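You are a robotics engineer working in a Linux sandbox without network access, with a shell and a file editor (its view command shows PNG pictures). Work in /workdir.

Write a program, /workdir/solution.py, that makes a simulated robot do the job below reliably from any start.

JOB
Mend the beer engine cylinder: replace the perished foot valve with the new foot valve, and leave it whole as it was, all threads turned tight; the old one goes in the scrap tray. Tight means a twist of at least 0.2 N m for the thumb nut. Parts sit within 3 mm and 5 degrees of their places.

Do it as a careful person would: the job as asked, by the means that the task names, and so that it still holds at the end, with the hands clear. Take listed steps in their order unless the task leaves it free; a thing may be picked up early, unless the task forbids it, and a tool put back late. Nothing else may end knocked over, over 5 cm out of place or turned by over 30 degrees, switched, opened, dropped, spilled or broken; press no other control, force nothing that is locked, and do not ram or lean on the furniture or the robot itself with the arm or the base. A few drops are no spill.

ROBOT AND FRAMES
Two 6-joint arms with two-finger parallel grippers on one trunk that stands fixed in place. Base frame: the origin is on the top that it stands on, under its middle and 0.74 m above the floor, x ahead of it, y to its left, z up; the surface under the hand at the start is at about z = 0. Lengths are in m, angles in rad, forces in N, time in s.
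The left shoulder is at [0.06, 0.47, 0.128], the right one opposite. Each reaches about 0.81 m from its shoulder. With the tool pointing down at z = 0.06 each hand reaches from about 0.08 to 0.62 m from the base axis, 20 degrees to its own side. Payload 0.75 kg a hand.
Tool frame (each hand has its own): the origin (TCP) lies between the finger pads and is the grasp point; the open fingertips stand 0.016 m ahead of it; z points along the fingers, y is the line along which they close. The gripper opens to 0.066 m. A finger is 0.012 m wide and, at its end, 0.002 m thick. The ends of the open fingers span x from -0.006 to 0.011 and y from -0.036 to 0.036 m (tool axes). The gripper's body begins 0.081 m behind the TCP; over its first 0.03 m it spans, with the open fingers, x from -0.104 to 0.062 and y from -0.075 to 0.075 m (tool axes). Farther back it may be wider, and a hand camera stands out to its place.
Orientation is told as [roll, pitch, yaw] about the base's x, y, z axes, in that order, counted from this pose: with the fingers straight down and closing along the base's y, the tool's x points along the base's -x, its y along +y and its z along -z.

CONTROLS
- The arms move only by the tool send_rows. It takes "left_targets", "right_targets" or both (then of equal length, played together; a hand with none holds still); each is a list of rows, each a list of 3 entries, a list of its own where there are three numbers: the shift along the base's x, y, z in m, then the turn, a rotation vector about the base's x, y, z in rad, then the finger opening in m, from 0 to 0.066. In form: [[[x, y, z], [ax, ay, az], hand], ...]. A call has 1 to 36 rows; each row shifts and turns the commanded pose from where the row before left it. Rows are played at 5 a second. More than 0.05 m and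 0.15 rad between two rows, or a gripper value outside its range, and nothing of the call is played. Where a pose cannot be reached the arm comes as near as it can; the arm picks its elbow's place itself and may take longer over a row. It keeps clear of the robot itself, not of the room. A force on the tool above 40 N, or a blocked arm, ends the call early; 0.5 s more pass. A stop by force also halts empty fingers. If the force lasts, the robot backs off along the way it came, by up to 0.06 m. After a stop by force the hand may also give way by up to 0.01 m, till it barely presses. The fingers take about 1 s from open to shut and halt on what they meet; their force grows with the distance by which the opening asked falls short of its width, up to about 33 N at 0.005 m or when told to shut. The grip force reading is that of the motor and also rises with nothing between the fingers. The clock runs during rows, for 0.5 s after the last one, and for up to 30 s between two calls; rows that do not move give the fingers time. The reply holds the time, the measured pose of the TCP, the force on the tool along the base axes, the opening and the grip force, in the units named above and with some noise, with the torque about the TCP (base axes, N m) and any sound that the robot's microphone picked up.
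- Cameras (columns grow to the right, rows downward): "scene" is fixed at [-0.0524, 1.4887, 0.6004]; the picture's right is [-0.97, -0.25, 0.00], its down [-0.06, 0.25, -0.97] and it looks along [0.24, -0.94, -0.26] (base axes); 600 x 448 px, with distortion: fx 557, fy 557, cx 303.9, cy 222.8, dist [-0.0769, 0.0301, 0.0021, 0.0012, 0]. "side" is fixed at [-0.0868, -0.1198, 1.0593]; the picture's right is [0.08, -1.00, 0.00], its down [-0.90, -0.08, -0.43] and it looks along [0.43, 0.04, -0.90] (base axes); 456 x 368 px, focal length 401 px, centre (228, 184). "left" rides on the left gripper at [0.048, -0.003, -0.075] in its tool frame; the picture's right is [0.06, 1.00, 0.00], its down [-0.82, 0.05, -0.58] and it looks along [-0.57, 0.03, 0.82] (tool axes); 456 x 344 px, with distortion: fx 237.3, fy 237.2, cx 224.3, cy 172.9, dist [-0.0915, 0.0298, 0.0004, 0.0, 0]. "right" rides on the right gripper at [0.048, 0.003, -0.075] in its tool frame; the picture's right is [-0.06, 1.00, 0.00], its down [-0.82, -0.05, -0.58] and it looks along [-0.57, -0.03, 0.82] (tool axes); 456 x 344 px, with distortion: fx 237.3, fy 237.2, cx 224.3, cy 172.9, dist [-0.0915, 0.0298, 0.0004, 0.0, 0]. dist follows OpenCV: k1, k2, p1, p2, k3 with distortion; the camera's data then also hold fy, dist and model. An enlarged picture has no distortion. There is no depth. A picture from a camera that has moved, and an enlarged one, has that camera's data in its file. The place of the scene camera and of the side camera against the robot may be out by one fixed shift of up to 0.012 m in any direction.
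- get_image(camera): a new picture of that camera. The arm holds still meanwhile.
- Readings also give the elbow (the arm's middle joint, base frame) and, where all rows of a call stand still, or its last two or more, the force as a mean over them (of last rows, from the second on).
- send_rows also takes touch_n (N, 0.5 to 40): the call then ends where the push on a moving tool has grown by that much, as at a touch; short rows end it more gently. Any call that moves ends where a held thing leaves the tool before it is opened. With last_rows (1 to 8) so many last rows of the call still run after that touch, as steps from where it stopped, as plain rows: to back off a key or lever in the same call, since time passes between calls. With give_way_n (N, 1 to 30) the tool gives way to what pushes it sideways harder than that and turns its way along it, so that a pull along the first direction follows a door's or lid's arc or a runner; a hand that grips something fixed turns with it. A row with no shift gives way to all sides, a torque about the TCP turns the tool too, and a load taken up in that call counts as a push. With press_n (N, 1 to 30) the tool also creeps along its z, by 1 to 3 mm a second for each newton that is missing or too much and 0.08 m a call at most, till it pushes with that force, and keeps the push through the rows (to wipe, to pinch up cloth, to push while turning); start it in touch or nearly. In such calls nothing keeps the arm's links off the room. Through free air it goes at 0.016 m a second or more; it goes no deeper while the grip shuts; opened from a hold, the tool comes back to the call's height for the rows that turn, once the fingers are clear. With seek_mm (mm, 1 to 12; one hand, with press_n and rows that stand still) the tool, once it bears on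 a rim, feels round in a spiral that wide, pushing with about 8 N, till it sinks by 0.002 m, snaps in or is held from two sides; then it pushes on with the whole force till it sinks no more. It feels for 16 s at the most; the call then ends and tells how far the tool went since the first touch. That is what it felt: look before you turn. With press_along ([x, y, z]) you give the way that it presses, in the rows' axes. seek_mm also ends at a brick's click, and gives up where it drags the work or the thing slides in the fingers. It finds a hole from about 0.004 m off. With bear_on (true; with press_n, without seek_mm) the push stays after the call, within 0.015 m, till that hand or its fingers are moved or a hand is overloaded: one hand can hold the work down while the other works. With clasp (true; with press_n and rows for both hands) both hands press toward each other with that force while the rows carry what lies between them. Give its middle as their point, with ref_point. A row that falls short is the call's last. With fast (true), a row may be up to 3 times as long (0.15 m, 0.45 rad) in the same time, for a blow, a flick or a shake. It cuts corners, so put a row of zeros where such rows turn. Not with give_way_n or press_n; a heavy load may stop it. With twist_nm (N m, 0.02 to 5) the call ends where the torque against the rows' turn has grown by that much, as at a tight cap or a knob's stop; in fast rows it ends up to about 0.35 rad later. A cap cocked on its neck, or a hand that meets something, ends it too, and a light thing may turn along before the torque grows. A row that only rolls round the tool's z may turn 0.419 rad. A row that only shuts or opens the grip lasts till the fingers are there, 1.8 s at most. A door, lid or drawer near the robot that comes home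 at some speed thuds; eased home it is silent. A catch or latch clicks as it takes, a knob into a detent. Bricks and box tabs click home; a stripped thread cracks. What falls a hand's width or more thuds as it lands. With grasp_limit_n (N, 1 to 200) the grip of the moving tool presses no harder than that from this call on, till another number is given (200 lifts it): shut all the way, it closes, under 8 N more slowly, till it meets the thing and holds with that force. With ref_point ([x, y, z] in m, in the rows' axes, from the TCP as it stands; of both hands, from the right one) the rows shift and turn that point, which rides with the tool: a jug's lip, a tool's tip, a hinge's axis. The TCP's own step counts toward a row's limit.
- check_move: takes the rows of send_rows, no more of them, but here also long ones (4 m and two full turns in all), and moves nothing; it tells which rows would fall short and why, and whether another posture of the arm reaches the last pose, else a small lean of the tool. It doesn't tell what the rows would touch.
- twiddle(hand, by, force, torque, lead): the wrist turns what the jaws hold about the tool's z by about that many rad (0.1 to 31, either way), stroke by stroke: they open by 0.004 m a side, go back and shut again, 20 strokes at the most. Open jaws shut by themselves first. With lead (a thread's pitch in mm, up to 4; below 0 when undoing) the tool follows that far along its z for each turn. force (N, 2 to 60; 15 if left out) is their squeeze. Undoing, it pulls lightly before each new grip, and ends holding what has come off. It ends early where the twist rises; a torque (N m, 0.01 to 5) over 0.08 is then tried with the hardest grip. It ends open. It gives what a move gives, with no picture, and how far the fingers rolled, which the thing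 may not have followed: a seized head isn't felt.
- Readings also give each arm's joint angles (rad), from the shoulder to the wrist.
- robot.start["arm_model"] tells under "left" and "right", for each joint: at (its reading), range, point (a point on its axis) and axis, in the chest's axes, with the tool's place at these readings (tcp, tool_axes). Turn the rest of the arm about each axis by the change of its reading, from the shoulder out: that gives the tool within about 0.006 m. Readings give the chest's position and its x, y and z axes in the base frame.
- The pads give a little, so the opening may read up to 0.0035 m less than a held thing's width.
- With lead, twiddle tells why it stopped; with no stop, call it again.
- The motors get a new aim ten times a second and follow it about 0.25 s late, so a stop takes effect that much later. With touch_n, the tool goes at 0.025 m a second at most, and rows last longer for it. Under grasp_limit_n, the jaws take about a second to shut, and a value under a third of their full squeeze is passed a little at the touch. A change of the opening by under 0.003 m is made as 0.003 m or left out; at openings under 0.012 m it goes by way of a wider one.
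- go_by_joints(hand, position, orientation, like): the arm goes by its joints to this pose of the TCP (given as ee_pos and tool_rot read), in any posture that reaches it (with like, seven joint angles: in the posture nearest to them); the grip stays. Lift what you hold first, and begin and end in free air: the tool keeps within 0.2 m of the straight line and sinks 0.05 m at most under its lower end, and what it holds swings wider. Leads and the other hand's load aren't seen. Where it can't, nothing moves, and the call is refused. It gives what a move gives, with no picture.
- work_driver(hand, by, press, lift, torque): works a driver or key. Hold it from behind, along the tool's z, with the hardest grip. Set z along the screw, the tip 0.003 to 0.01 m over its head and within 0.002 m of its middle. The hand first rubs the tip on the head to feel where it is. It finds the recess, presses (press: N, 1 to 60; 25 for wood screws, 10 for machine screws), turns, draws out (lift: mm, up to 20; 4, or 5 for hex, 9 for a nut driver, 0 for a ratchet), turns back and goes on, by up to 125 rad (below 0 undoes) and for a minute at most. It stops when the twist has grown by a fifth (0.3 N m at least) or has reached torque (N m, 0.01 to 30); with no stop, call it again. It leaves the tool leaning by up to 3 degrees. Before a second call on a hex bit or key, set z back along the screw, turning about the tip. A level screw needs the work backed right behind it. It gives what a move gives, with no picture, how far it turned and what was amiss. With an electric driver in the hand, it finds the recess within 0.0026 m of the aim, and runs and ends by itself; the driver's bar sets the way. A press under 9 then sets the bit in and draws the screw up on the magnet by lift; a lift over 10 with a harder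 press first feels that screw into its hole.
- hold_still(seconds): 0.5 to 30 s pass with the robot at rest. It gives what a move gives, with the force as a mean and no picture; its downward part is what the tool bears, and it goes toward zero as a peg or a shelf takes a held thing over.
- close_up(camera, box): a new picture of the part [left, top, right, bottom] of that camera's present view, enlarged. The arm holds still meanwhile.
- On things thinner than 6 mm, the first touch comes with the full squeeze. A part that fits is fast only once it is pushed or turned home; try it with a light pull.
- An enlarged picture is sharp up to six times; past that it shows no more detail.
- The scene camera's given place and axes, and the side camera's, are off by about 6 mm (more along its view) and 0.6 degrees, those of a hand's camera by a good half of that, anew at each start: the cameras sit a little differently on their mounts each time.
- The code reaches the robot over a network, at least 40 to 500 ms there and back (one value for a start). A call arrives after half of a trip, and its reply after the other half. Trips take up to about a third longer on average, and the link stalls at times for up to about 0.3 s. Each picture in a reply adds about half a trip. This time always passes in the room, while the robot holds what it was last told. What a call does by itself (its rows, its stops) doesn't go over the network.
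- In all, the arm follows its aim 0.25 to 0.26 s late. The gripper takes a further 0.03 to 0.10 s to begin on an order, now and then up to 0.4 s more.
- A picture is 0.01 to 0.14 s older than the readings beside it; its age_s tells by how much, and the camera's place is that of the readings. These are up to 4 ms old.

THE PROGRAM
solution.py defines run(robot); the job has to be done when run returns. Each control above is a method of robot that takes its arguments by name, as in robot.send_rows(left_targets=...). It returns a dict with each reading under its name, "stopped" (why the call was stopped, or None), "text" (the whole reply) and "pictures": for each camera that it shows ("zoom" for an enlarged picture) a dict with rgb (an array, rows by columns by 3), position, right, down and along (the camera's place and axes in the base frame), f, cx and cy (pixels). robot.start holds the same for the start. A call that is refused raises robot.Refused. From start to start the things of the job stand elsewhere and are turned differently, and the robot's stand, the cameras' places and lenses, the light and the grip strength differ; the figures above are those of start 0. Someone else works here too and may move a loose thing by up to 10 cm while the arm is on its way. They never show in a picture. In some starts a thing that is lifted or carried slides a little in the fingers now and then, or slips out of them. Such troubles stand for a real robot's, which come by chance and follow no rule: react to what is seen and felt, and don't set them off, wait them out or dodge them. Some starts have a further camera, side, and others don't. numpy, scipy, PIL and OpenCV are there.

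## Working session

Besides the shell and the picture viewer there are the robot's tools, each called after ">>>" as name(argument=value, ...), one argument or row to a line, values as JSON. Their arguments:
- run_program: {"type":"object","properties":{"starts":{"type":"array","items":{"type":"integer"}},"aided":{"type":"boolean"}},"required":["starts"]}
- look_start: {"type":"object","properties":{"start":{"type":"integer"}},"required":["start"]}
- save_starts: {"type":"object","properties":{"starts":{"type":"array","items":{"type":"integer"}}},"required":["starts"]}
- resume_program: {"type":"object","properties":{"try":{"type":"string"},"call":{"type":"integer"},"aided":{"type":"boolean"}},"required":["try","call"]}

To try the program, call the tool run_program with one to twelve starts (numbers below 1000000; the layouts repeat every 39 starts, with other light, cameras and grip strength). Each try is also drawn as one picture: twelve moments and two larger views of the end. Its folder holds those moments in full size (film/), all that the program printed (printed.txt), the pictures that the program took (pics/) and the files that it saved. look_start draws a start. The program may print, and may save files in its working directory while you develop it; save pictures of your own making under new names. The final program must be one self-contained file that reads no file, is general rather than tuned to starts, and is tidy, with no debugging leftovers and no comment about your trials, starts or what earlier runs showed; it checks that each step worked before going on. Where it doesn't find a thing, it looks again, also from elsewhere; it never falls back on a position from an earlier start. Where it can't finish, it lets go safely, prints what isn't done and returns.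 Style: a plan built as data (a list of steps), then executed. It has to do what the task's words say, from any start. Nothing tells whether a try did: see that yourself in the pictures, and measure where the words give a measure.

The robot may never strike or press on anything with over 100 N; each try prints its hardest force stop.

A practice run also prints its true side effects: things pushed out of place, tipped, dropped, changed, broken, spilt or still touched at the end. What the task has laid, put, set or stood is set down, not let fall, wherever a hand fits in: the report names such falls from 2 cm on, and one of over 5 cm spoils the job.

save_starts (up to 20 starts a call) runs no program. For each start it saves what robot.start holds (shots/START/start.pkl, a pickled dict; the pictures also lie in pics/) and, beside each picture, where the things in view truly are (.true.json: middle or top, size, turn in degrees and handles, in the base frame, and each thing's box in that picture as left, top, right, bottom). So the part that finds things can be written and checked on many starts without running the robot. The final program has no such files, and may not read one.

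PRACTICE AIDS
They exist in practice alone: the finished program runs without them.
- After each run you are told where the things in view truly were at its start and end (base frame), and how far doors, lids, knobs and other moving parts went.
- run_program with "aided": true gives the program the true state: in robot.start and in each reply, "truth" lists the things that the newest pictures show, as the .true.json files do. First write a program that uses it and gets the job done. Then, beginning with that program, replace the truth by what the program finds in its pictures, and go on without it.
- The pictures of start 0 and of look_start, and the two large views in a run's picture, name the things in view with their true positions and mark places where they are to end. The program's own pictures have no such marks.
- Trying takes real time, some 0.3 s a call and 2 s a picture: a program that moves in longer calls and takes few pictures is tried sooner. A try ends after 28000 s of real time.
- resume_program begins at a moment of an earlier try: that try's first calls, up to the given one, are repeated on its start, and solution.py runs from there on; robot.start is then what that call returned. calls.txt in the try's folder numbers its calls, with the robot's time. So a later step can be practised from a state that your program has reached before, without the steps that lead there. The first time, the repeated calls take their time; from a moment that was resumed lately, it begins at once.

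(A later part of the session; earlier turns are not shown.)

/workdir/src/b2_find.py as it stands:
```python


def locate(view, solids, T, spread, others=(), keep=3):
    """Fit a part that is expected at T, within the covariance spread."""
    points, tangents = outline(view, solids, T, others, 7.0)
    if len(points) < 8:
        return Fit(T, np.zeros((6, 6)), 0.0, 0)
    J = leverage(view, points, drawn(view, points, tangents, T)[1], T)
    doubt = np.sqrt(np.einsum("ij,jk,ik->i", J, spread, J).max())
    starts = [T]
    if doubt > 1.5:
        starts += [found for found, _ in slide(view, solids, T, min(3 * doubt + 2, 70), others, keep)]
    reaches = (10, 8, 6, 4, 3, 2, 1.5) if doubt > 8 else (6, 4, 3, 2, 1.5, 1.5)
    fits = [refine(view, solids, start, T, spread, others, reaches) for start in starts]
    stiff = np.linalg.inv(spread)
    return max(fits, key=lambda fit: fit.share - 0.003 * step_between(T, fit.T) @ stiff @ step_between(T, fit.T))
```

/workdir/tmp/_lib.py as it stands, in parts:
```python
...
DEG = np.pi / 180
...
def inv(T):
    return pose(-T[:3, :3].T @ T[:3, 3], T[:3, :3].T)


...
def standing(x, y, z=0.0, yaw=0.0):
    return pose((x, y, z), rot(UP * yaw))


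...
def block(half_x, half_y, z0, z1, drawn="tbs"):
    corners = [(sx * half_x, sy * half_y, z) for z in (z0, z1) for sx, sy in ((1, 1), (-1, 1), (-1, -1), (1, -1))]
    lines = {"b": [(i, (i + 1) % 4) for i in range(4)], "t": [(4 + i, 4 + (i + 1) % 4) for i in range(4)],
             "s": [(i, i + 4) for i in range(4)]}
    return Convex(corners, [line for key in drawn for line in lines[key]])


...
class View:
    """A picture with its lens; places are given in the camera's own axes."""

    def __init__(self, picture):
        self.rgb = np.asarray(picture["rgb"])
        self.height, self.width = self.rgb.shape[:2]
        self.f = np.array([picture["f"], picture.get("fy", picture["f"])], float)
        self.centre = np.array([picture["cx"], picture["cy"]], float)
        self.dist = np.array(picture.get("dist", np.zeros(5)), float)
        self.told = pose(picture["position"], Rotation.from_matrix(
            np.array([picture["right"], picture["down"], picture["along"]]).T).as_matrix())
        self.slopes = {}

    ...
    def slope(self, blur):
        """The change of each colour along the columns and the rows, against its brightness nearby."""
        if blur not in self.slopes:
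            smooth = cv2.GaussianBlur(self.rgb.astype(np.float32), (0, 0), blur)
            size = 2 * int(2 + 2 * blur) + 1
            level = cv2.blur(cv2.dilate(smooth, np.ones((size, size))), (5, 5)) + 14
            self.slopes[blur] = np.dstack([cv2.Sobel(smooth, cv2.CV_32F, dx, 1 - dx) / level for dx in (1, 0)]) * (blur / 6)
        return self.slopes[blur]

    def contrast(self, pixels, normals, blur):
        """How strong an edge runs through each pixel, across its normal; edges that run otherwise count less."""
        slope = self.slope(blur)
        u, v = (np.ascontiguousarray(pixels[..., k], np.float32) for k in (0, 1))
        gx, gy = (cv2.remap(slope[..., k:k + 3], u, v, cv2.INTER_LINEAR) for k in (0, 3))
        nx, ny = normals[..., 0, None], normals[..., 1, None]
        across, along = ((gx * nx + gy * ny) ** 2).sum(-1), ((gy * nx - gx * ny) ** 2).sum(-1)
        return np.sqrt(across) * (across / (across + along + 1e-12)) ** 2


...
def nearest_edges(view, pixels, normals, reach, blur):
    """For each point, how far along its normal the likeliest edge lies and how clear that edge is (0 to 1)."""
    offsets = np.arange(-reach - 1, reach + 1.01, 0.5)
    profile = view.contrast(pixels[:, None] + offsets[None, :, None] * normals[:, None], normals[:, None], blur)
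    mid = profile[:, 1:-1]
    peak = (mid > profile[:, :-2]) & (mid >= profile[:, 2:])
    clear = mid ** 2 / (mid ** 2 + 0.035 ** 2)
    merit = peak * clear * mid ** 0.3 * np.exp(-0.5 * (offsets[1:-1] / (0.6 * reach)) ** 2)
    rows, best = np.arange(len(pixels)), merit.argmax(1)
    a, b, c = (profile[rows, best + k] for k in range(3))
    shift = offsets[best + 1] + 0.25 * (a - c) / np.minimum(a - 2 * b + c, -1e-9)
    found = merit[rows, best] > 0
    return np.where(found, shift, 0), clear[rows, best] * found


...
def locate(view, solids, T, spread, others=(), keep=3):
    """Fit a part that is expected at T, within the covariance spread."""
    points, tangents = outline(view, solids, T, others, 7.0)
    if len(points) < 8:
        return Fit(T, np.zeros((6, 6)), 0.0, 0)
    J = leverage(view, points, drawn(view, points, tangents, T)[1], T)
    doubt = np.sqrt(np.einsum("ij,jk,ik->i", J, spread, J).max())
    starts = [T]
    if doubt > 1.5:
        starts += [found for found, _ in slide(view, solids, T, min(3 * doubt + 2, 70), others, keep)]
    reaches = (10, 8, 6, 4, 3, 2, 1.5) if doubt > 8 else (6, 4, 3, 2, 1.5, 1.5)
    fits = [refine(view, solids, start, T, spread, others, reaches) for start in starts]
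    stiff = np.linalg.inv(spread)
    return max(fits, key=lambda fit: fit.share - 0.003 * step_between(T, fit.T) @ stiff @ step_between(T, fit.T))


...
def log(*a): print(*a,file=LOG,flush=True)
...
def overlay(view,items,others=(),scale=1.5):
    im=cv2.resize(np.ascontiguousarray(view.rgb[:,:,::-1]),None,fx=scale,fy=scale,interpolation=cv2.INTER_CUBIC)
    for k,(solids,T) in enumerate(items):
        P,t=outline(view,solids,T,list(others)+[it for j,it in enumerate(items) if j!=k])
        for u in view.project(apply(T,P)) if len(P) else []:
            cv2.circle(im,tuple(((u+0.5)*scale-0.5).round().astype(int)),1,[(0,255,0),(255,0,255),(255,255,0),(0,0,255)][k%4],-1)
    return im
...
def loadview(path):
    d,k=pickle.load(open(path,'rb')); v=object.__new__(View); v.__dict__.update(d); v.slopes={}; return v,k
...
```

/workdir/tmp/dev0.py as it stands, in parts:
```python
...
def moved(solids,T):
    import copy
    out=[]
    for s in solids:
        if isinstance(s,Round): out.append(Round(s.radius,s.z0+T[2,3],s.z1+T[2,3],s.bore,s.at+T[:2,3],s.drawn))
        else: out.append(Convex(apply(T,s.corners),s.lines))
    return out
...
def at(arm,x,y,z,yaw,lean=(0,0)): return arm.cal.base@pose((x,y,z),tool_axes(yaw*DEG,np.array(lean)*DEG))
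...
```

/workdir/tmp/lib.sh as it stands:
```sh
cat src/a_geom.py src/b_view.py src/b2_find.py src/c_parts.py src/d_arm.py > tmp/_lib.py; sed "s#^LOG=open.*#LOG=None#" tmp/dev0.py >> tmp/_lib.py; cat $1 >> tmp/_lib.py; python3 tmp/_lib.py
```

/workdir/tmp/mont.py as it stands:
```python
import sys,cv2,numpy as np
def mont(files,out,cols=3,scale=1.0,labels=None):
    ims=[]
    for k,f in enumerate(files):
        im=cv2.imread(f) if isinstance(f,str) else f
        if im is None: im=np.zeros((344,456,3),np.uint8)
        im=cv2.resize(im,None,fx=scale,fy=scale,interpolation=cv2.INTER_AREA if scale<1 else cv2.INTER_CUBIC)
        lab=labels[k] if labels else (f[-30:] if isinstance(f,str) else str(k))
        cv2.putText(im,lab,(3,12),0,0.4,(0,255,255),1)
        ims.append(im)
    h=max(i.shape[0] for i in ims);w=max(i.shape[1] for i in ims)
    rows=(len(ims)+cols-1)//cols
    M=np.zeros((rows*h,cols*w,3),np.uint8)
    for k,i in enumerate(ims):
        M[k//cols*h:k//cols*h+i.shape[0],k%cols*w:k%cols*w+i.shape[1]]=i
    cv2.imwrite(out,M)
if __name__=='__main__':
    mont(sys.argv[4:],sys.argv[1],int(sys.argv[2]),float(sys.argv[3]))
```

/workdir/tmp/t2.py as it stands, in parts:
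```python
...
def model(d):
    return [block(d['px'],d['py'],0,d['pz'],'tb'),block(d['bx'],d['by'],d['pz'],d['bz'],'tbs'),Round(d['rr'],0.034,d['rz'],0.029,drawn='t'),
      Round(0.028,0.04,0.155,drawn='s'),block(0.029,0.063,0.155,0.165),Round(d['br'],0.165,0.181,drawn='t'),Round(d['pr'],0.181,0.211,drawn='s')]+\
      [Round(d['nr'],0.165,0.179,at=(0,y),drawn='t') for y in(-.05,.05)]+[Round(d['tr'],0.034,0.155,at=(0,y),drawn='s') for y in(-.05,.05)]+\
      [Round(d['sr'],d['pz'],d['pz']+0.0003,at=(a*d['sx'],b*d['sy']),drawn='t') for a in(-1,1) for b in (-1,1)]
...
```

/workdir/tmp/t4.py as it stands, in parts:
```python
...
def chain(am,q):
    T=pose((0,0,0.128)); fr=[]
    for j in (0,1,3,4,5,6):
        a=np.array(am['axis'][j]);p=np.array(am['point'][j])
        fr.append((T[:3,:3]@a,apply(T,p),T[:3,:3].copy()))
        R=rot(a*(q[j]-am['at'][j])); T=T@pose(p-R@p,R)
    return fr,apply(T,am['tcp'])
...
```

View /workdir/tmp/m.png

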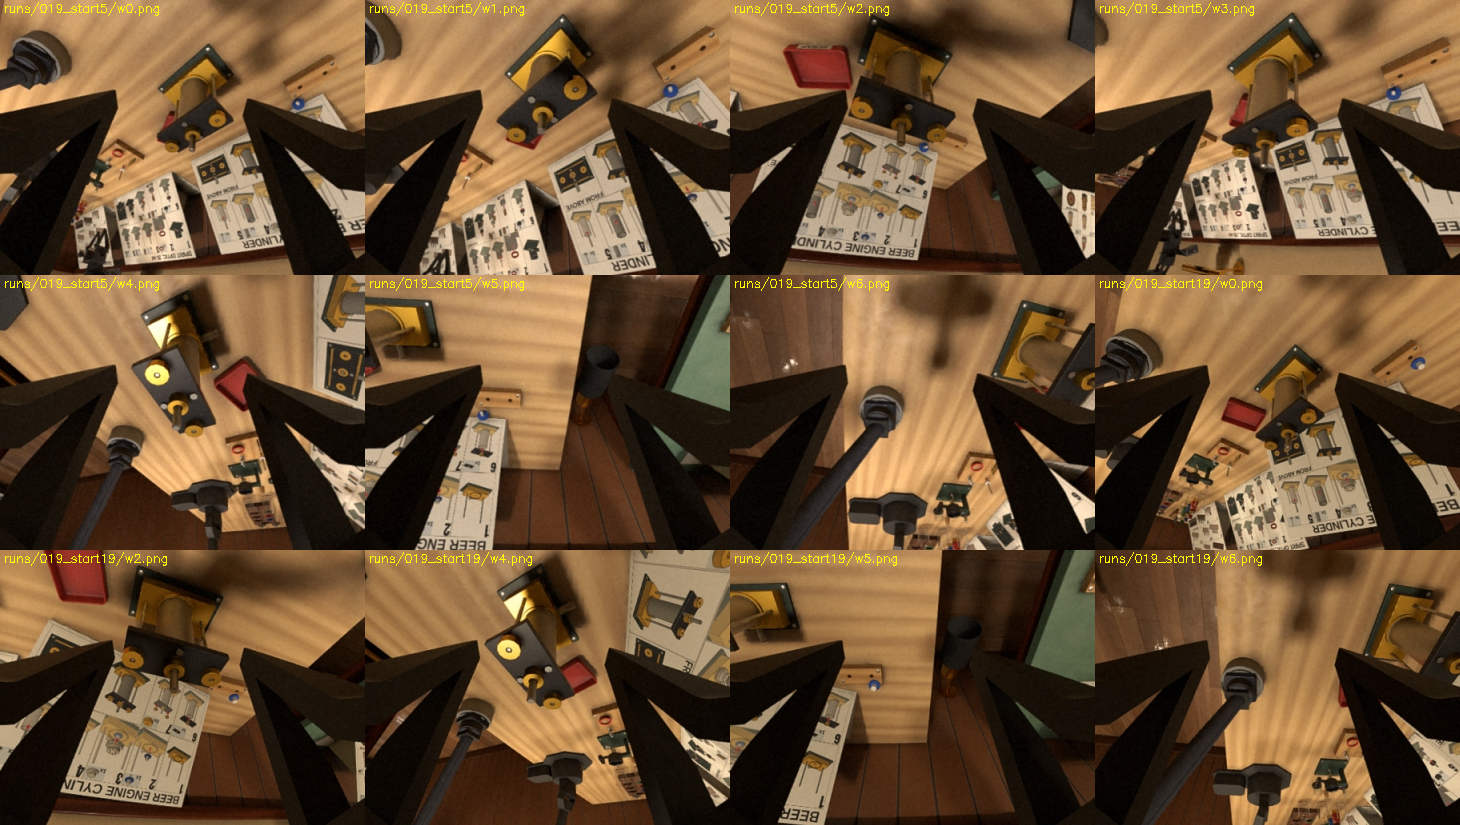

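```bash
cd /workdir; cat > tmp/t13.py <<'EOF'
import json,sys
sys.path.insert(0,'tmp')
from mont import mont
def tint(rgb):
    L=np.log(cv2.GaussianBlur(rgb.astype(np.float32),(0,0),1.0)+6)
    return np.dstack([L[...,0]-L[...,1],L[...,2]-L[...,1],L[...,1]])
def things(k,cam):
    j=json.load(open(f'shots/{k}/pics/000_{cam}.true.json')); return j if isinstance(j,list) else j.get('things',j)
for k in range(0,39,2):
    s=pickle.load(open(f'shots/{k}/start.pkl','rb')); v=View(s['pictures']['left']); t=tint(v.rgb)
    reg=t[:110,200:330].reshape(-1,3); ref=np.median(reg,0); dev=np.percentile(np.abs(reg-ref),90,axis=0)
    out=f'{k} ref {ref.round(2)} dev {dev.round(2)}'
    for th in things(k,'left'):
        b=[int(x) for x in th.get('box',[0,0,0,0])]; r=t[max(b[1],0):b[3],max(b[0],0):b[2]].reshape(-1,3)-ref
        if len(r)<30: continue
        if th['name']=='foot valve': out+=f' blue {r[np.argsort(r[:,0]-r[:,1])[len(r)//8]].round(2)}'
        if th['name']=='scrap tray': out+=f' red {r[np.argsort(-r[:,0])[len(r)//6]].round(2)}'
        if th['name']=='leaflet' and len(r)>12000: r=r[r[:,2]>-0.5]; out+=f' paper {np.median(r[r[:,1]>0.15],0).round(2)}'
    print(out)
EOF
sh tmp/lib.sh tmp/t13.py
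```

```text
0 ref [ 0.26 -0.42  4.99] dev [0.02 0.04 0.13] blue [-0.47  0.83 -0.7 ] paper [-0.14  0.22  0.16] red [ 0.8   0.18 -1.04]
2 ref [ 0.29 -0.44  5.1 ] dev [0.07 0.09 0.48] blue [-0.46  0.83 -0.54] paper [-0.16  0.24  0.17] red [ 0.6   0.06 -0.81]
4 ref [ 0.23 -0.44  4.73] dev [0.03 0.04 0.29] blue [-0.48  0.85 -0.64]
6 ref [ 0.26 -0.46  4.78] dev [0.05 0.05 0.34] blue [-0.43  0.79 -0.53] paper [-0.16  0.24  0.2 ] red [ 0.67  0.26 -0.68]
8 ref [ 0.23 -0.39  5.03] dev [0.03 0.04 0.15] red [ 0.81  0.15 -1.17] paper [-0.14  0.22  0.07]
10 ref [ 0.26 -0.45  4.82] dev [0.05 0.05 0.5 ] blue [-0.47  0.83 -0.64]
12 ref [ 0.22 -0.43  5.14] dev [0.09 0.16 1.47] red [ 0.83  0.14 -1.54] paper [-0.15  0.23  0.02]
14 ref [ 0.2  -0.38  4.96] dev [0.04 0.04 0.21] blue [-0.45  0.84 -0.61]
16 ref [ 0.24 -0.43  4.88] dev [0.13 0.24 1.36] blue [-0.45  0.81 -0.62] paper [-0.15  0.23  0.19]
18 ref [ 0.25 -0.41  4.86] dev [0.11 0.22 1.66] blue [-0.47  0.87 -0.64] paper [-0.15  0.23  0.17]
20 ref [ 0.24 -0.41  4.79] dev [0.06 0.06 0.31] paper [-0.16  0.23  0.13]
22 ref [ 0.27 -0.41  4.91] dev [0.04 0.08 0.22] blue [-0.34  0.77 -0.51] paper [-0.15  0.24  0.13]
24 ref [ 0.24 -0.42  4.95] dev [0.15 0.22 1.5 ] blue [-0.51  0.85 -0.83]
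26 ref [ 0.32 -0.46  4.88] dev [0.11 0.07 1.04]
28 ref [ 0.26 -0.46  5.08] dev [0.13 0.24 1.53] blue [-0.39  0.81 -0.78]
30 ref [ 0.31 -0.47  4.79] dev [0.05 0.08 0.17] blue [-0.43  0.84 -0.76] paper [-0.17  0.23  0.16]
32 ref [ 0.29 -0.43  4.86] dev [0.05 0.09 0.44] blue [-0.45  0.84 -0.72]
34 ref [ 0.26 -0.42  4.76] dev [0.18 0.29 1.82] blue [-0.5   0.86 -0.49]
36 ref [ 0.26 -0.43  4.97] dev [0.04 0.05 0.27] blue [-0.45  0.84 -0.77] paper [-0.15  0.23  0.11]
38 ref [ 0.25 -0.46  5.23] dev [0.08 0.1  0.23] blue [-0.44  0.81 -0.65] paper [-0.14  0.23  0.14]
```

```bash
cd /workdir; cat > tmp/t14.py <<'EOF'
import json,sys
sys.path.insert(0,'tmp')
from mont import mont
def things(k):
    out=[]
    for cam in('side','scene','left'):
        j=json.load(open(f'shots/{k}/pics/000_{cam}.true.json')); out+=j if isinstance(j,list) else j.get('things',j)
    return out
ims=[]
for k,w in ((5,2),(19,2),(1,2),(19,5)):
    v,e=loadview(f'runs/019_start{k}/w{w}.pkl'); F=e['base']@inv(e['W'])
    items=[]
    for t in things(k):
        if t['name']=='leaflet' and t['centre'][1]>0: L=t
        if t['name']=='scrap tray': R=t
    T=F@standing(*L['centre'][:2],0,(L['yaw']+90)*DEG)
    items.append(([block(0.0965,0.21,0,0.265)],inv(v.T)@T))
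    T=F@standing(*R['top'][:2],0,R['yaw']*DEG)
    items.append(([block(0.055,0.04,0,0.026)],inv(v.T)@T))
    items.append(([block(0.02,0.05,0,0.024)],inv(v.T)@e['base']@standing(0.155,0.2)))
    ims.append(overlay(v,items,scale=1.7))
print(L,R)
mont(ims,'tmp/m.png',2,1)
EOF
sh tmp/lib.sh tmp/t14.py
```

```text
Traceback (most recent call last):
  File "/workdir/tmp/_lib.py", line 818, in <module>
    T=F@standing(*L['centre'][:2],0,(L['yaw']+90)*DEG)
                  ^
NameError: name 'L' is not defined
```

```bash
cd /workdir; sed -i "s/for k,w in ((5,2),(19,2),(1,2),(19,5)):/for k,w in ((18,2),(1,2),(1,3),(18,5)):/" tmp/t14.py; sh tmp/lib.sh tmp/t14.py
```

```text
{'name': 'leaflet', 'centre': [0.538, 0.194, 0.133], 'size': [0.42, 0.193, 0.265], 'yaw': -82.0, 'tilt': 0, 'foot_top_z': [0.0, 0.265], 'box': [-11, 128, 210, 326]} {'name': 'scrap tray', 'top': [0.313, -0.046, 0.004], 'size': [0.104, 0.074], 'yaw': -95.0}
```

View /workdir/tmp/m.png

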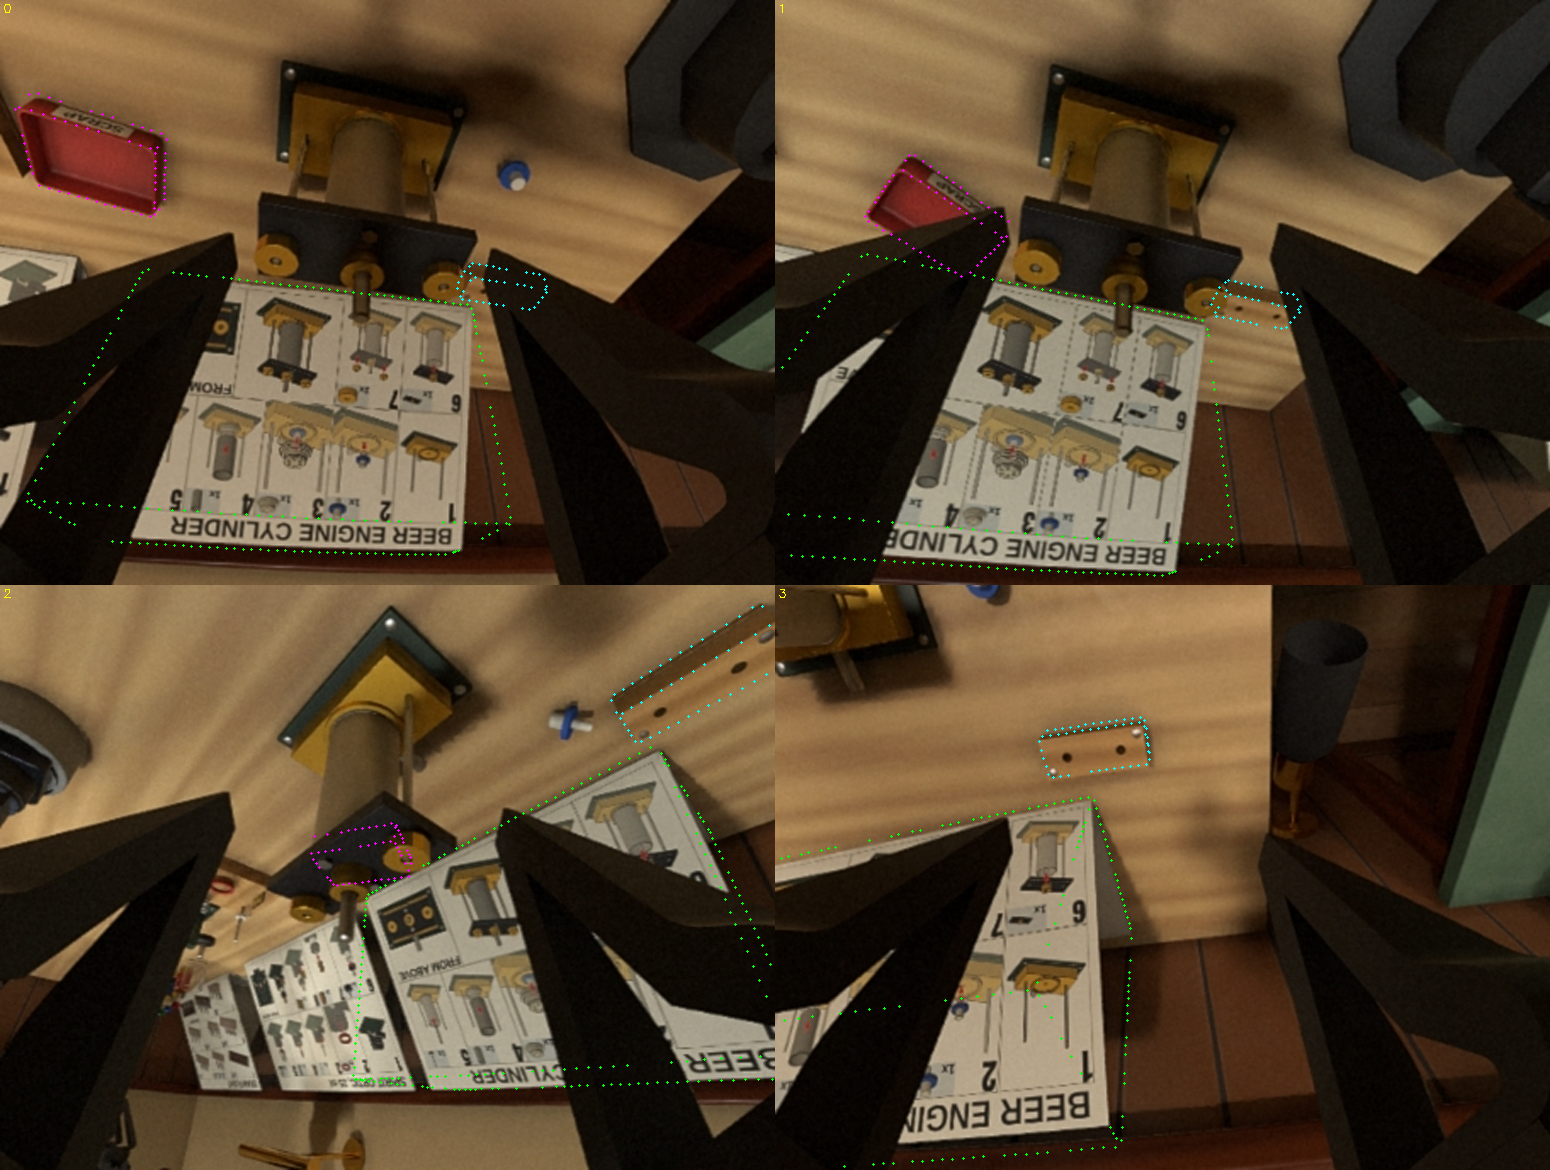

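```bash
cd /workdir; mkdir -p old; cp -r src old/src1; cp tmp/dev0.py old/; rm src/*.py
cat > src/a_geom.py <<'EOF'
"""Replaces the foot valve of a beer engine cylinder, with the left arm and the camera on its hand."""

from dataclasses import dataclass
from functools import cached_property, lru_cache

import cv2
import numpy as np
from scipy.spatial import ConvexHull
from scipy.spatial.transform import Rotation


class Trouble(Exception):
    """A step did not work."""


# ---------------------------------------------------------------- poses

UP = np.array([0.0, 0.0, 1.0])
TOOL_DOWN = np.diag([-1.0, 1.0, -1.0])
DEG = np.pi / 180


def rot(vector):
    return Rotation.from_rotvec(vector).as_matrix()


def rotvec(matrix):
    return Rotation.from_matrix(matrix[:3, :3]).as_rotvec()


def pose(place=(0, 0, 0), axes=None):
    out = np.eye(4)
    out[:3, 3] = place
    if axes is not None:
        out[:3, :3] = axes
    return out


def inv(T):
    return pose(-T[:3, :3].T @ T[:3, 3], T[:3, :3].T)


def apply(T, points):
    return np.asarray(points) @ T[:3, :3].T + T[:3, 3]


def unit(v):
    return v / np.maximum(np.linalg.norm(v, axis=-1, keepdims=True), 1e-12)


def wrap(angle):
    return (angle + np.pi) % (2 * np.pi) - np.pi


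def standing(x, y, z=0.0, yaw=0.0):
    return pose((x, y, z), rot(UP * yaw))


def spin(angle):
    return standing(0, 0, 0, angle)


def pitched(angle):
    return pose(axes=rot((0, angle, 0)))


def raised(T, height):
    return pose(UP * height) @ T


def yaw_of(T):
    return np.arctan2(T[1, 0], T[0, 0])


def tilt_of(T):
    return np.arccos(np.clip(T[2, 2], -1, 1))


def nudged(T, step):
    """T shifted by step[:3] and turned by step[3:], both in its own axes."""
    return T @ pose(step[:3], rot(step[3:]))


def step_between(A, B):
    """The shift and turn in A's axes that take A to B."""
    D = inv(A) @ B
    return np.r_[D[:3, 3], rotvec(D)]


def gap_between(A, B):
    """The shift and turn in the outer axes that take A to B."""
    return np.r_[B[:3, 3] - A[:3, 3], rotvec(B[:3, :3] @ A[:3, :3].T)]


def adjoint(T):
    """Maps a small step in T's own axes to one in the outer axes."""
    R = T[:3, :3]
    return np.block([[R, np.cross(T[:3, 3], R.T).T], [np.zeros((3, 3)), R]])


def doubt(T, frame, shifts, turns):
    """The covariance, in T's axes, of shifts along and turns about the axes of another frame."""
    A = adjoint(inv(T) @ frame)
    return A @ np.diag(np.r_[shifts, turns] ** 2) @ A.T


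def tool_axes(yaw, lean=(0.0, 0.0)):
    return rot((lean[0], lean[1], 0.0)) @ rot(UP * yaw) @ TOOL_DOWN


def tool_angles(T):
    """The yaw and lean for which tool_axes gives T's axes."""
    across = np.cross(-UP, T[:3, 2])
    lean = unit(across) * np.arctan2(np.linalg.norm(across), -T[2, 2])
    return yaw_of(rot(-lean) @ T[:3, :3] @ TOOL_DOWN), lean[:2]


def between(A, B, turn, shares):
    """Tool poses on the straight way from A to B; of the ways to turn, the one nearest to turn is taken."""
    (yaw0, lean0), (yaw1, lean1) = tool_angles(A), tool_angles(B)
    turn += wrap(yaw1 - yaw0 - turn)
    return [pose(A[:3, 3] + (B[:3, 3] - A[:3, 3]) * s, tool_axes(yaw0 + turn * s, lean0 + (lean1 - lean0) * s))
            for s in shares]


# ---------------------------------------------------------------- solids


def spaced(a, b, gap):
    return np.linspace(a, b, int(np.linalg.norm(np.subtract(b, a)) / gap) + 2)


def segment(a, b, gap):
    n = max(2, int(np.linalg.norm(b - a) / gap))
    return a + (b - a) * ((np.arange(n) + 0.5) / n)[:, None], np.tile(unit(b - a), (n, 1))


class Round:
    """A cylinder along z; drawn names what shows as edges: top, bottom, sides, and the bore's inner rim."""

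    def __init__(self, radius, z0, z1, drawn="tbs", bore=0.0, at=(0.0, 0.0)):
        self.radius, self.z0, self.z1, self.bore = radius, z0, z1, bore
        self.at, self.drawn = np.array(at, float), drawn

    def ring(self, r, z, gap):
        a = np.linspace(0, 2 * np.pi, max(16, int(2 * np.pi * r / gap)), endpoint=False)
        c, s = np.cos(a), np.sin(a)
        return np.c_[self.at[0] + r * c, self.at[1] + r * s, 0 * a + z], np.c_[-s, c, 0 * a]

    def skin(self, gap):
        rings = [(self.radius, z) for z in spaced(self.z0, self.z1, gap)]
        rings += [(r, z) for r in spaced(self.bore, self.radius, gap) for z in (self.z0, self.z1)]
        return np.vstack([self.ring(r, z, gap)[0] for r, z in rings])

    def edges(self, eye, gap):
        rims = {"t": (self.radius, self.z1), "b": (self.radius, self.z0), "i": (self.bore, self.z1)}
        out = [self.ring(r, z, gap) for key, (r, z) in rims.items() if key in self.drawn]
        to_eye = eye[:2] - self.at
        if "s" in self.drawn and np.hypot(*to_eye) > 1.3 * self.radius:
            for side in (-1, 1):
                a = np.arctan2(to_eye[1], to_eye[0]) + side * np.arccos(self.radius / np.hypot(*to_eye))
                foot = self.at + self.radius * np.array([np.cos(a), np.sin(a)])
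                out.append(segment(np.r_[foot, self.z0], np.r_[foot, self.z1], gap))
        return out

    def within(self, radius, start, ray):
        o, d = start[:, :2] - self.at, ray[:, :2]
        a = np.maximum((d * d).sum(1), 1e-14)
        b = (o * d).sum(1) / a
        root = np.sqrt(np.maximum(b * b - ((o * o).sum(1) - radius ** 2) / a, 0))
        return -b - root, -b + root

    def blocks(self, start, ray, inset):
        dz = np.where(np.abs(ray[:, 2]) < 1e-9, 1e-9, ray[:, 2])
        ta, tb = (self.z0 + inset - start[:, 2]) / dz, (self.z1 - inset - start[:, 2]) / dz
        lo, hi = self.within(self.radius - inset, start, ray)
        lo = np.maximum(np.maximum(lo, np.minimum(ta, tb)), 0)
        hi = np.minimum(np.minimum(hi, np.maximum(ta, tb)), 1)
        hit = hi > lo + 1e-9
        if self.bore:
            a, b = self.within(self.bore + inset, start, ray)
            hit &= (a > lo) | (b < hi)
        return hit


class Convex:
    """The convex hull of some corners; lines are the pairs of corners that show as edges."""

    def __init__(self, corners, lines=()):
        self.corners, self.lines = np.array(corners, float), lines
        hull = ConvexHull(self.corners)
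        self.faces, self.planes = hull.simplices, np.unique(hull.equations.round(7), axis=0)

    def skin(self, gap):
        return np.vstack([spaced(p, q, gap) for a, b, c in self.corners[self.faces]
                          for p, q in spaced([a, a], [b, c], gap)])

    def edges(self, eye, gap):
        return [segment(self.corners[a], self.corners[b], gap) for a, b in self.lines]

    def blocks(self, start, ray, inset):
        height = start @ self.planes[:, :3].T + self.planes[:, 3] + inset
        rate = ray @ self.planes[:, :3].T
        rate = np.where(np.abs(rate) < 1e-12, 1e-12, rate)
        t = -height / rate
        return np.where(rate > 0, t, 1).min(1).clip(None, 1) > np.where(rate < 0, t, 0).max(1).clip(0, None)


class Placed:
    """A solid at a pose."""

    def __init__(self, solid, T):
        self.solid, self.T, self.back = solid, T, inv(T)

    def skin(self, gap):
        return apply(self.T, self.solid.skin(gap))

    def edges(self, eye, gap):
        return [(apply(self.T, points), tangents @ self.T[:3, :3].T)
                for points, tangents in self.solid.edges(apply(self.back, eye), gap)]

    def blocks(self, start, ray, inset):
        return self.solid.blocks(apply(self.back, start), ray @ self.T[:3, :3], inset)


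def block(half_x, half_y, z0, z1, drawn="tbs", at=(0.0, 0.0)):
    corners = [(at[0] + sx * half_x, at[1] + sy * half_y, z)
               for z in (z0, z1) for sx, sy in ((1, 1), (-1, 1), (-1, -1), (1, -1))]
    lines = {"b": [(i, (i + 1) % 4) for i in range(4)], "t": [(4 + i, 4 + (i + 1) % 4) for i in range(4)],
             "s": [(i, i + 4) for i in range(4)]}
    return Convex(corners, [line for key in drawn for line in lines[key]])


def hole(radius, z, at=(0.0, 0.0)):
    return Round(radius, z - 0.0001, z, "t", at=at)


def skin(solids, gap):
    """Points all over some solids, about gap apart."""
    points = np.vstack([solid.skin(gap) for solid in solids])
    points = points[np.argsort(-np.linalg.norm(points - points.mean(0), axis=1))]
    return points[np.unique(np.round(points / (0.7 * gap)), axis=0, return_index=True)[1]]


def hidden(points, eye, bodies, inset=0.00012):
    """Which points lie behind one of the bodies, each a list of solids with its pose."""
    out = np.zeros(len(points), bool)
    for solids, T in bodies:
        back = inv(T)
        start = apply(back, points)
        ray = apply(back, eye) - start
        for solid in solids:
            out |= solid.blocks(start, ray, inset)
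    return out


EOF
cat > src/b_view.py <<'EOF'
# ---------------------------------------------------------------- pictures


class View:
    """A picture with its lens; places are given in the camera's own axes."""

    def __init__(self, picture):
        self.rgb = np.asarray(picture["rgb"])
        self.height, self.width = self.rgb.shape[:2]
        self.f = np.array([picture["f"], picture.get("fy", picture["f"])], float)
        self.centre = np.array([picture["cx"], picture["cy"]], float)
        self.dist = np.array(picture.get("dist", np.zeros(5)), float)
        axes = np.array([picture["right"], picture["down"], picture["along"]]).T
        self.told = pose(picture["position"], Rotation.from_matrix(axes).as_matrix())
        self.slopes = {}

    def project(self, points):
        points = np.atleast_2d(points)
        xy = points[..., :2] / np.maximum(points[..., 2:], 1e-3)
        if self.dist.any():
            k1, k2, p1, p2, k3 = self.dist
            x, y = np.clip(xy[..., 0], -3, 3), np.clip(xy[..., 1], -3, 3)
            r = np.minimum(x * x + y * y, 2.5)
            gain = 1 + r * (k1 + r * (k2 + r * k3))
            xy = np.stack([x * gain + 2 * p1 * x * y + p2 * (r + 2 * x * x),
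                           y * gain + p1 * (r + 2 * y * y) + 2 * p2 * x * y], -1)
        return xy * self.f + self.centre - 0.5

    def rays(self, pixels):
        xy = (np.atleast_2d(pixels) + 0.5 - self.centre) / self.f
        if self.dist.any():
            xy = cv2.undistortPoints(xy.reshape(-1, 1, 2).astype(float), np.eye(3), self.dist).reshape(-1, 2)
        return unit(np.c_[xy, np.ones(len(xy))])

    def inside(self, pixels, margin=1):
        return ((pixels >= margin) & (pixels <= (self.width - 1 - margin, self.height - 1 - margin))).all(-1)

    @cached_property
    def tint(self):
        """Each pixel's red and blue against its green, as logarithms, which light and shade leave much the same."""
        level = np.log(cv2.GaussianBlur(self.rgb.astype(np.float32), (0, 0), 1.0) + 6)
        return level[..., ::2] - level[..., 1:2]

    def slope(self, blur):
        """The change of each colour along the columns and the rows, against its brightness nearby."""
        if blur not in self.slopes:
            smooth = cv2.GaussianBlur(self.rgb.astype(np.float32), (0, 0), blur)
            size = 2 * int(2 + 2 * blur) + 1
            level = cv2.blur(cv2.dilate(smooth, np.ones((size, size))), (5, 5)) + 14
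            self.slopes[blur] = np.dstack([cv2.Sobel(smooth, cv2.CV_32F, dx, 1 - dx) / level * (blur / 6)
                                           for dx in (1, 0)])
        return self.slopes[blur]

    def contrast(self, pixels, normals, blur):
        """How strong an edge runs through each pixel, across its normal; edges that run otherwise count less."""
        gx, gy = (sample(self.slope(blur)[..., k:k + 3], pixels) for k in (0, 3))
        nx, ny = normals[..., 0, None], normals[..., 1, None]
        across, along = ((gx * nx + gy * ny) ** 2).sum(-1), ((gy * nx - gx * ny) ** 2).sum(-1)
        return np.sqrt(across) * (across / (across + along + 1e-12)) ** 2

    def likeness(self, wood, tint):
        """How much each pixel has this tint over the wood's; with no tint, how little it looks like bare wood."""
        if tint is not None:
            return np.exp(-((self.tint - wood - tint) ** 2).sum(-1) / (0.33 * np.hypot(*tint)) ** 2).astype(np.float32)
        odd = np.maximum(np.linalg.norm(self.tint - wood, axis=-1) / 0.17, np.linalg.norm(self.slope(1.0), axis=-1) / 0.06)
        return (odd ** 4 / (1 + odd ** 4)).astype(np.float32)

    def covered(self, bodies):
        """Which pixels show one of the bodies."""
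        u, v = np.meshgrid(np.arange(1, self.width, 3), np.arange(1, self.height, 3))
        mask = hidden(self.rays(np.c_[u.ravel(), v.ravel()]), np.zeros(3), bodies, -0.002).reshape(u.shape)
        return cv2.resize(mask.astype(np.float32), (self.width, self.height)) > 0


def sample(image, pixels):
    u, v = (np.ascontiguousarray(pixels[..., k], np.float32) for k in (0, 1))
    return cv2.remap(image, u, v, cv2.INTER_LINEAR)


def outline(view, solids, T, others=(), gap_px=4.0):
    """The edge points of a thing at T that the camera can see, with their tangents, in the thing's axes."""
    eye = inv(T)[:3, 3]
    gap = gap_px * max(np.linalg.norm(eye), 0.05) / view.f[0]
    pieces = [piece for solid in solids for piece in solid.edges(eye, gap)]
    points, tangents = (np.vstack([piece[k] for piece in pieces]) for k in (0, 1))
    seen = apply(T, points)
    keep = (seen[:, 2] > 0.02) & view.inside(view.project(seen))
    keep &= np.linalg.norm(np.cross(unit(points - eye), tangents), axis=1) > np.arange(len(points)) * 0.618 % 1
    points, tangents, seen = points[keep], tangents[keep], seen[keep]
    keep = ~hidden(seen, np.zeros(3), [(solids, T), *others])
    return points[keep], tangents[keep]


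def drawn(view, points, tangents, T):
    """Where edge points lie in the picture, and their normals there."""
    pixels = view.project(apply(T, points))
    along = unit(view.project(apply(T, points + 1e-4 * tangents)) - pixels)
    return pixels, along[:, ::-1] * (1, -1)


def leverage(view, points, normals, T):
    """Pixels that each edge point moves along its normal for a small step of the thing."""
    moves = np.array([np.broadcast_to(e, points.shape) for e in np.eye(3)] + [np.cross(e, points) for e in np.eye(3)])
    change = view.project(apply(T, points + 1e-5 * moves)) - view.project(apply(T, points))
    return (change * normals).sum(-1).T / 1e-5


def nearest_edges(view, pixels, normals, reach, blur):
    """For each point, how far along its normal the likeliest edge lies and how clear that edge is (0 to 1)."""
    offsets = np.arange(-reach - 1, reach + 1.01, 0.5)
    profile = view.contrast(pixels[:, None] + offsets[None, :, None] * normals[:, None], normals[:, None], blur)
    mid = profile[:, 1:-1]
    peak = (mid > profile[:, :-2]) & (mid >= profile[:, 2:])
    clear = mid ** 2 / (mid ** 2 + 0.035 ** 2)
    merit = peak * clear * mid ** 0.3 * np.exp(-0.5 * (offsets[1:-1] / (0.6 * reach)) ** 2)
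    rows, best = np.arange(len(pixels)), merit.argmax(1)
    a, b, c = (profile[rows, best + k] for k in range(3))
    shift = offsets[best + 1] + 0.25 * (a - c) / np.minimum(a - 2 * b + c, -1e-9)
    found = merit[rows, best] > 0
    return np.where(found, shift, 0), clear[rows, best] * found


@dataclass
class Fit:
    """A thing's pose in the camera's axes, what the picture tells of it, and the share of its edges that were met."""

    T: np.ndarray
    info: np.ndarray
    share: float = 0.0
    count: int = 0


def refine(view, solids, T, prior, spread, others, reaches):
    """Pull a thing's edges onto the picture's; prior and its covariance spread hold what the picture leaves open."""
    stiff = np.linalg.inv(spread)
    for reach in reaches:
        points, tangents = outline(view, solids, T, others)
        if len(points) < 12:
            return Fit(T, np.zeros((6, 6)))
        pixels, normals = drawn(view, points, tangents, T)
        shift, clear = nearest_edges(view, pixels, normals, reach, 1.3 if reach > 3 else 0.8)
        J = leverage(view, points, normals, T)
        off, step = step_between(T, prior), np.zeros(6)
        worth = min(1.0, 60 / len(points)) / 0.5 ** 2
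        for width in (reach * 0.7, reach * 0.45, reach * 0.33, reach * 0.33):
            weight = clear * worth / (1 + ((shift - J @ step) / width) ** 2) ** 2
            info = J.T @ (J * weight[:, None])
            step = np.linalg.solve(info + stiff, J.T @ (weight * shift) + stiff @ off)
        T = nudged(T, step)
    return Fit(T, info, float((clear * np.exp(-0.5 * ((shift - J @ step) / 0.8) ** 2)).mean()), len(points))


def slide(view, T, pixels, normals, reach, keep):
    """The best few turns of the camera, by up to reach pixels, that lay a thing's edges on the picture's."""
    grid = np.arange(-np.ceil(reach / 2), np.ceil(reach / 2) + 1) * 2
    shifts = np.stack(np.meshgrid(grid, grid), -1).reshape(-1, 2)
    strength = view.contrast(pixels[:, None] + shifts[None], normals[:, None], 2.0 if reach > 12 else 1.3)
    score = (strength ** 2 / (strength ** 2 + 0.05 ** 2)).mean(0).reshape(len(grid), -1).astype(np.float32)
    tops = np.flatnonzero(score >= cv2.dilate(score, np.ones((5, 5))))
    middle = pixels.mean(0)
    return [pose(axes=rot(np.cross(view.rays(middle)[0], view.rays(middle + shifts[k])[0]))) @ T
            for k in tops[np.argsort(-score.ravel()[tops])][:keep]]


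def locate(view, solids, T, spread, others=(), keep=3):
    """Fit a thing that is expected at T, within the covariance spread."""
    points, tangents = outline(view, solids, T, others, 7.0)
    if len(points) < 8:
        return Fit(T, np.zeros((6, 6)))
    pixels, normals = drawn(view, points, tangents, T)
    J = leverage(view, points, normals, T)
    leeway = np.sqrt(np.einsum("ij,jk,ik->i", J, spread, J).max())
    starts = [T] + (slide(view, T, pixels, normals, min(3 * leeway + 2, 70), keep) if leeway > 1.5 else [])
    reaches = (10, 8, 6, 4, 3, 2, 1.5) if leeway > 8 else (6, 4, 3, 2, 1.5, 1.5)
    fits = [refine(view, solids, start, T, spread, others, reaches) for start in starts]
    stiff = np.linalg.inv(spread)
    return max(fits, key=lambda fit: fit.share - 0.003 * step_between(T, fit.T) @ stiff @ step_between(T, fit.T))


def likely_poses(view, camera, mask, kind, places, keep):
    """The few places and ways of resting for which a thing's marks best cover a patch of the mask."""
    size = kind.radius * view.f[0] / np.linalg.norm(camera[:3, 3] - places.mean(0))
    merit = cv2.GaussianBlur(mask, (0, 0), 1.5) - 0.6 * cv2.GaussianBlur(mask, (0, 0), size)
    near = cv2.dilate(merit, np.ones((int(size) + 3,) * 2))
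    back = inv(camera)
    places = places[sample(near, view.project(apply(back, places + UP * kind.middle[2]))[None])[0] > 0.15]
    if not len(places):
        return []
    scores = np.array([sample(merit, view.project(apply(back, places[:, None] + apply(rest, kind.marks)))).mean(1)
                       for rest in kind.rests])
    best, out = scores.max(0), []
    while len(out) < keep and best.max() > 0.06:
        k = best.argmax()
        out.append(pose(places[k]) @ kind.rests[scores[:, k].argmax()])
        best[np.linalg.norm(places - places[k], axis=1) < kind.radius] = 0
    return out


EOF
cat > src/c_parts.py <<'EOF'
# ---------------------------------------------------------------- the things, each in its own axes with z from its foot

OPEN, TIP_Z = 0.066, 0.016
ROD_Y, ROD_TOP, PITCH = 0.05, 0.177, 0.001
BLUE, RED, PAPER, BRASS = (-0.46, 0.83), (0.75, 0.15), (-0.15, 0.23), (0.05, -0.8)
ALL_ROUND = tuple(range(0, 360, 15))


@dataclass(eq=False)
class Kind:
    """What a thing looks like: its solids, its tint over the wood's and where, and how it may lie (in degrees)."""

    solids: list
    tint: tuple = None
    tinted: list = None
    yaws: tuple = (0,)
    tilts: tuple = (0,)
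    share: float = 0.42

    @cached_property
    def skin(self):
        return skin(self.solids, 0.003)

    @cached_property
    def middle(self):
        return (self.skin.min(0) + self.skin.max(0)) / 2

    @cached_property
    def radius(self):
        return np.hypot(*(self.skin - self.middle)[:, :2].T).max()

    @cached_property
    def marks(self):
        points = skin(self.tinted or self.solids, self.radius / 5)
        return points[::len(points) // 60 + 1]

    def resting(self, tilt, yaw):
        """The pose in which it touches the bench with its middle over the origin."""
        T = spin(yaw) @ pitched(tilt)
        return pose(-np.r_[apply(T, self.middle)[:2], apply(T, self.skin)[:, 2].min()]) @ T

    @cached_property
    def rests(self):
        return [self.resting(tilt * DEG, yaw * DEG) for tilt in self.tilts
                for yaw in (ALL_ROUND[::2] if tilt % 180 else self.yaws)]


@dataclass(eq=False)
class Part(Kind):
    """A loose part of the cylinder.

    The fingertips take it tip above its foot, where it is width wide, with the tool at this yaw and lean. It goes
    onto its seat at one of seat_spins; gates are the heights of its foot at which it enters something narrow.
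    """

    tip: float = 0.0
    width: float = 0.0
    yaw: float = -90
    lean: float = 0.0
    spins: tuple = ALL_ROUND
    seat_spins: tuple = (0, 180)
    gates: tuple = ()

    @property
    def opening(self):
        return min(self.width + 0.018, OPEN)

    @cached_property
    def hold(self):
        """Its pose in the tool's axes when it is gripped."""
        tool = pose(UP * self.tip, tool_axes(self.yaw * DEG)) @ pitched(-self.lean * DEG)
        return inv(tool @ pose((-0.002, 0, -TIP_Z)))


BASE = Kind([block(0.0447, 0.0778, 0, 0.008, "tb"), block(0.034, 0.063, 0.008, 0.034),
             Round(0.0329, 0.034, 0.0382, "t", bore=0.029), block(0.022, 0.008, 0.012, 0.03, "", (0.056, 0))]
            + [Round(0.003, 0.034, ROD_TOP - 0.001, "s", at=(0, y)) for y in (-ROD_Y, ROD_Y)]
            + [hole(0.0038, 0.0083, (x, y)) for x in (-0.0373, 0.0373) for y in (-0.0702, 0.0702)])
VALVE = dict(solids=[Round(0.0035, 0, 0.016, "bs"), Round(0.014, 0.016, 0.021), Round(0.0065, 0.021, 0.033),
                     Round(0.0055, 0.033, 0.034, "t")],
             tinted=[Round(0.014, 0.016, 0.021, bore=0.007)], tilts=(0, 57, 90, 121, 180),
             tip=0.024, width=0.013, yaw=-49, lean=4.5, seat_spins=(0, -82, 98, 180), gates=(0.034,))
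CAGE = Part([Round(0.028, 0, 0.0058, "tb"), Round(0.0242, 0.0058, 0.0107, "tb"), Round(0.0196, 0.0107, 0.0246, "ts"),
             Round(0.018, 0.0246, 0.026, "")],
            tip=0.016, width=0.039, yaw=-49, lean=4.5, seat_spins=(0, -82, 98, 180), gates=(0.052, 0.038))
BARREL = Part([Round(0.028, 0, 0.115, "tbsi", bore=0.025)], share=0.33, tip=0.096, width=0.056, gates=(0.045,))
PISTON = Part([Round(0.0245, 0, 0.0076), Round(0.0245, 0.0076, 0.0164, "ts"), Round(0.0245, 0.0164, 0.0227, "ts"),
               Round(0.005, 0.0227, 0.1507, "s"), Round(0.0036, 0.1507, 0.152, "t")],
              tip=0.122, width=0.01, gates=(0.155,))
COVER = Part([Round(0.024, 0, 0.006, ""), block(0.029, 0.063, 0.006, 0.016),
              Round(0.0126, 0.016, 0.032, "tsi", bore=0.0058)]
             + [hole(0.0038, 0.016, (0, y)) for y in (-ROD_Y, ROD_Y)]
             + [Round(0.0047, 0.016, 0.02, "t", at=(x, 0)) for x in (-0.0206, 0.0206)],
             yaws=ALL_ROUND[:12], tip=0.007, width=0.058, spins=(0, 180), gates=(0.212, 0.171, 0.155))
NUT = Part([Round(0.0074, 0, 0.004, "bs"), Round(0.0125, 0.004, 0.014, "tbsi", bore=0.0036)],
           tip=0.004, width=0.024, gates=(ROD_TOP,))

KINDS = {
    "base": BASE, "old valve": Part(**VALVE), "new valve": Part(tint=BLUE, **VALVE), "cage": CAGE, "barrel": BARREL,
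    "piston": PISTON, "cover": COVER, "left nut": NUT, "right nut": NUT,
    "tray": Kind([block(0.055, 0.04, 0, 0.004, "b")]
                 + [block(0.0015, 0.04, 0, 0.026, "t", (x, 0)) for x in (-0.0535, 0.0535)]
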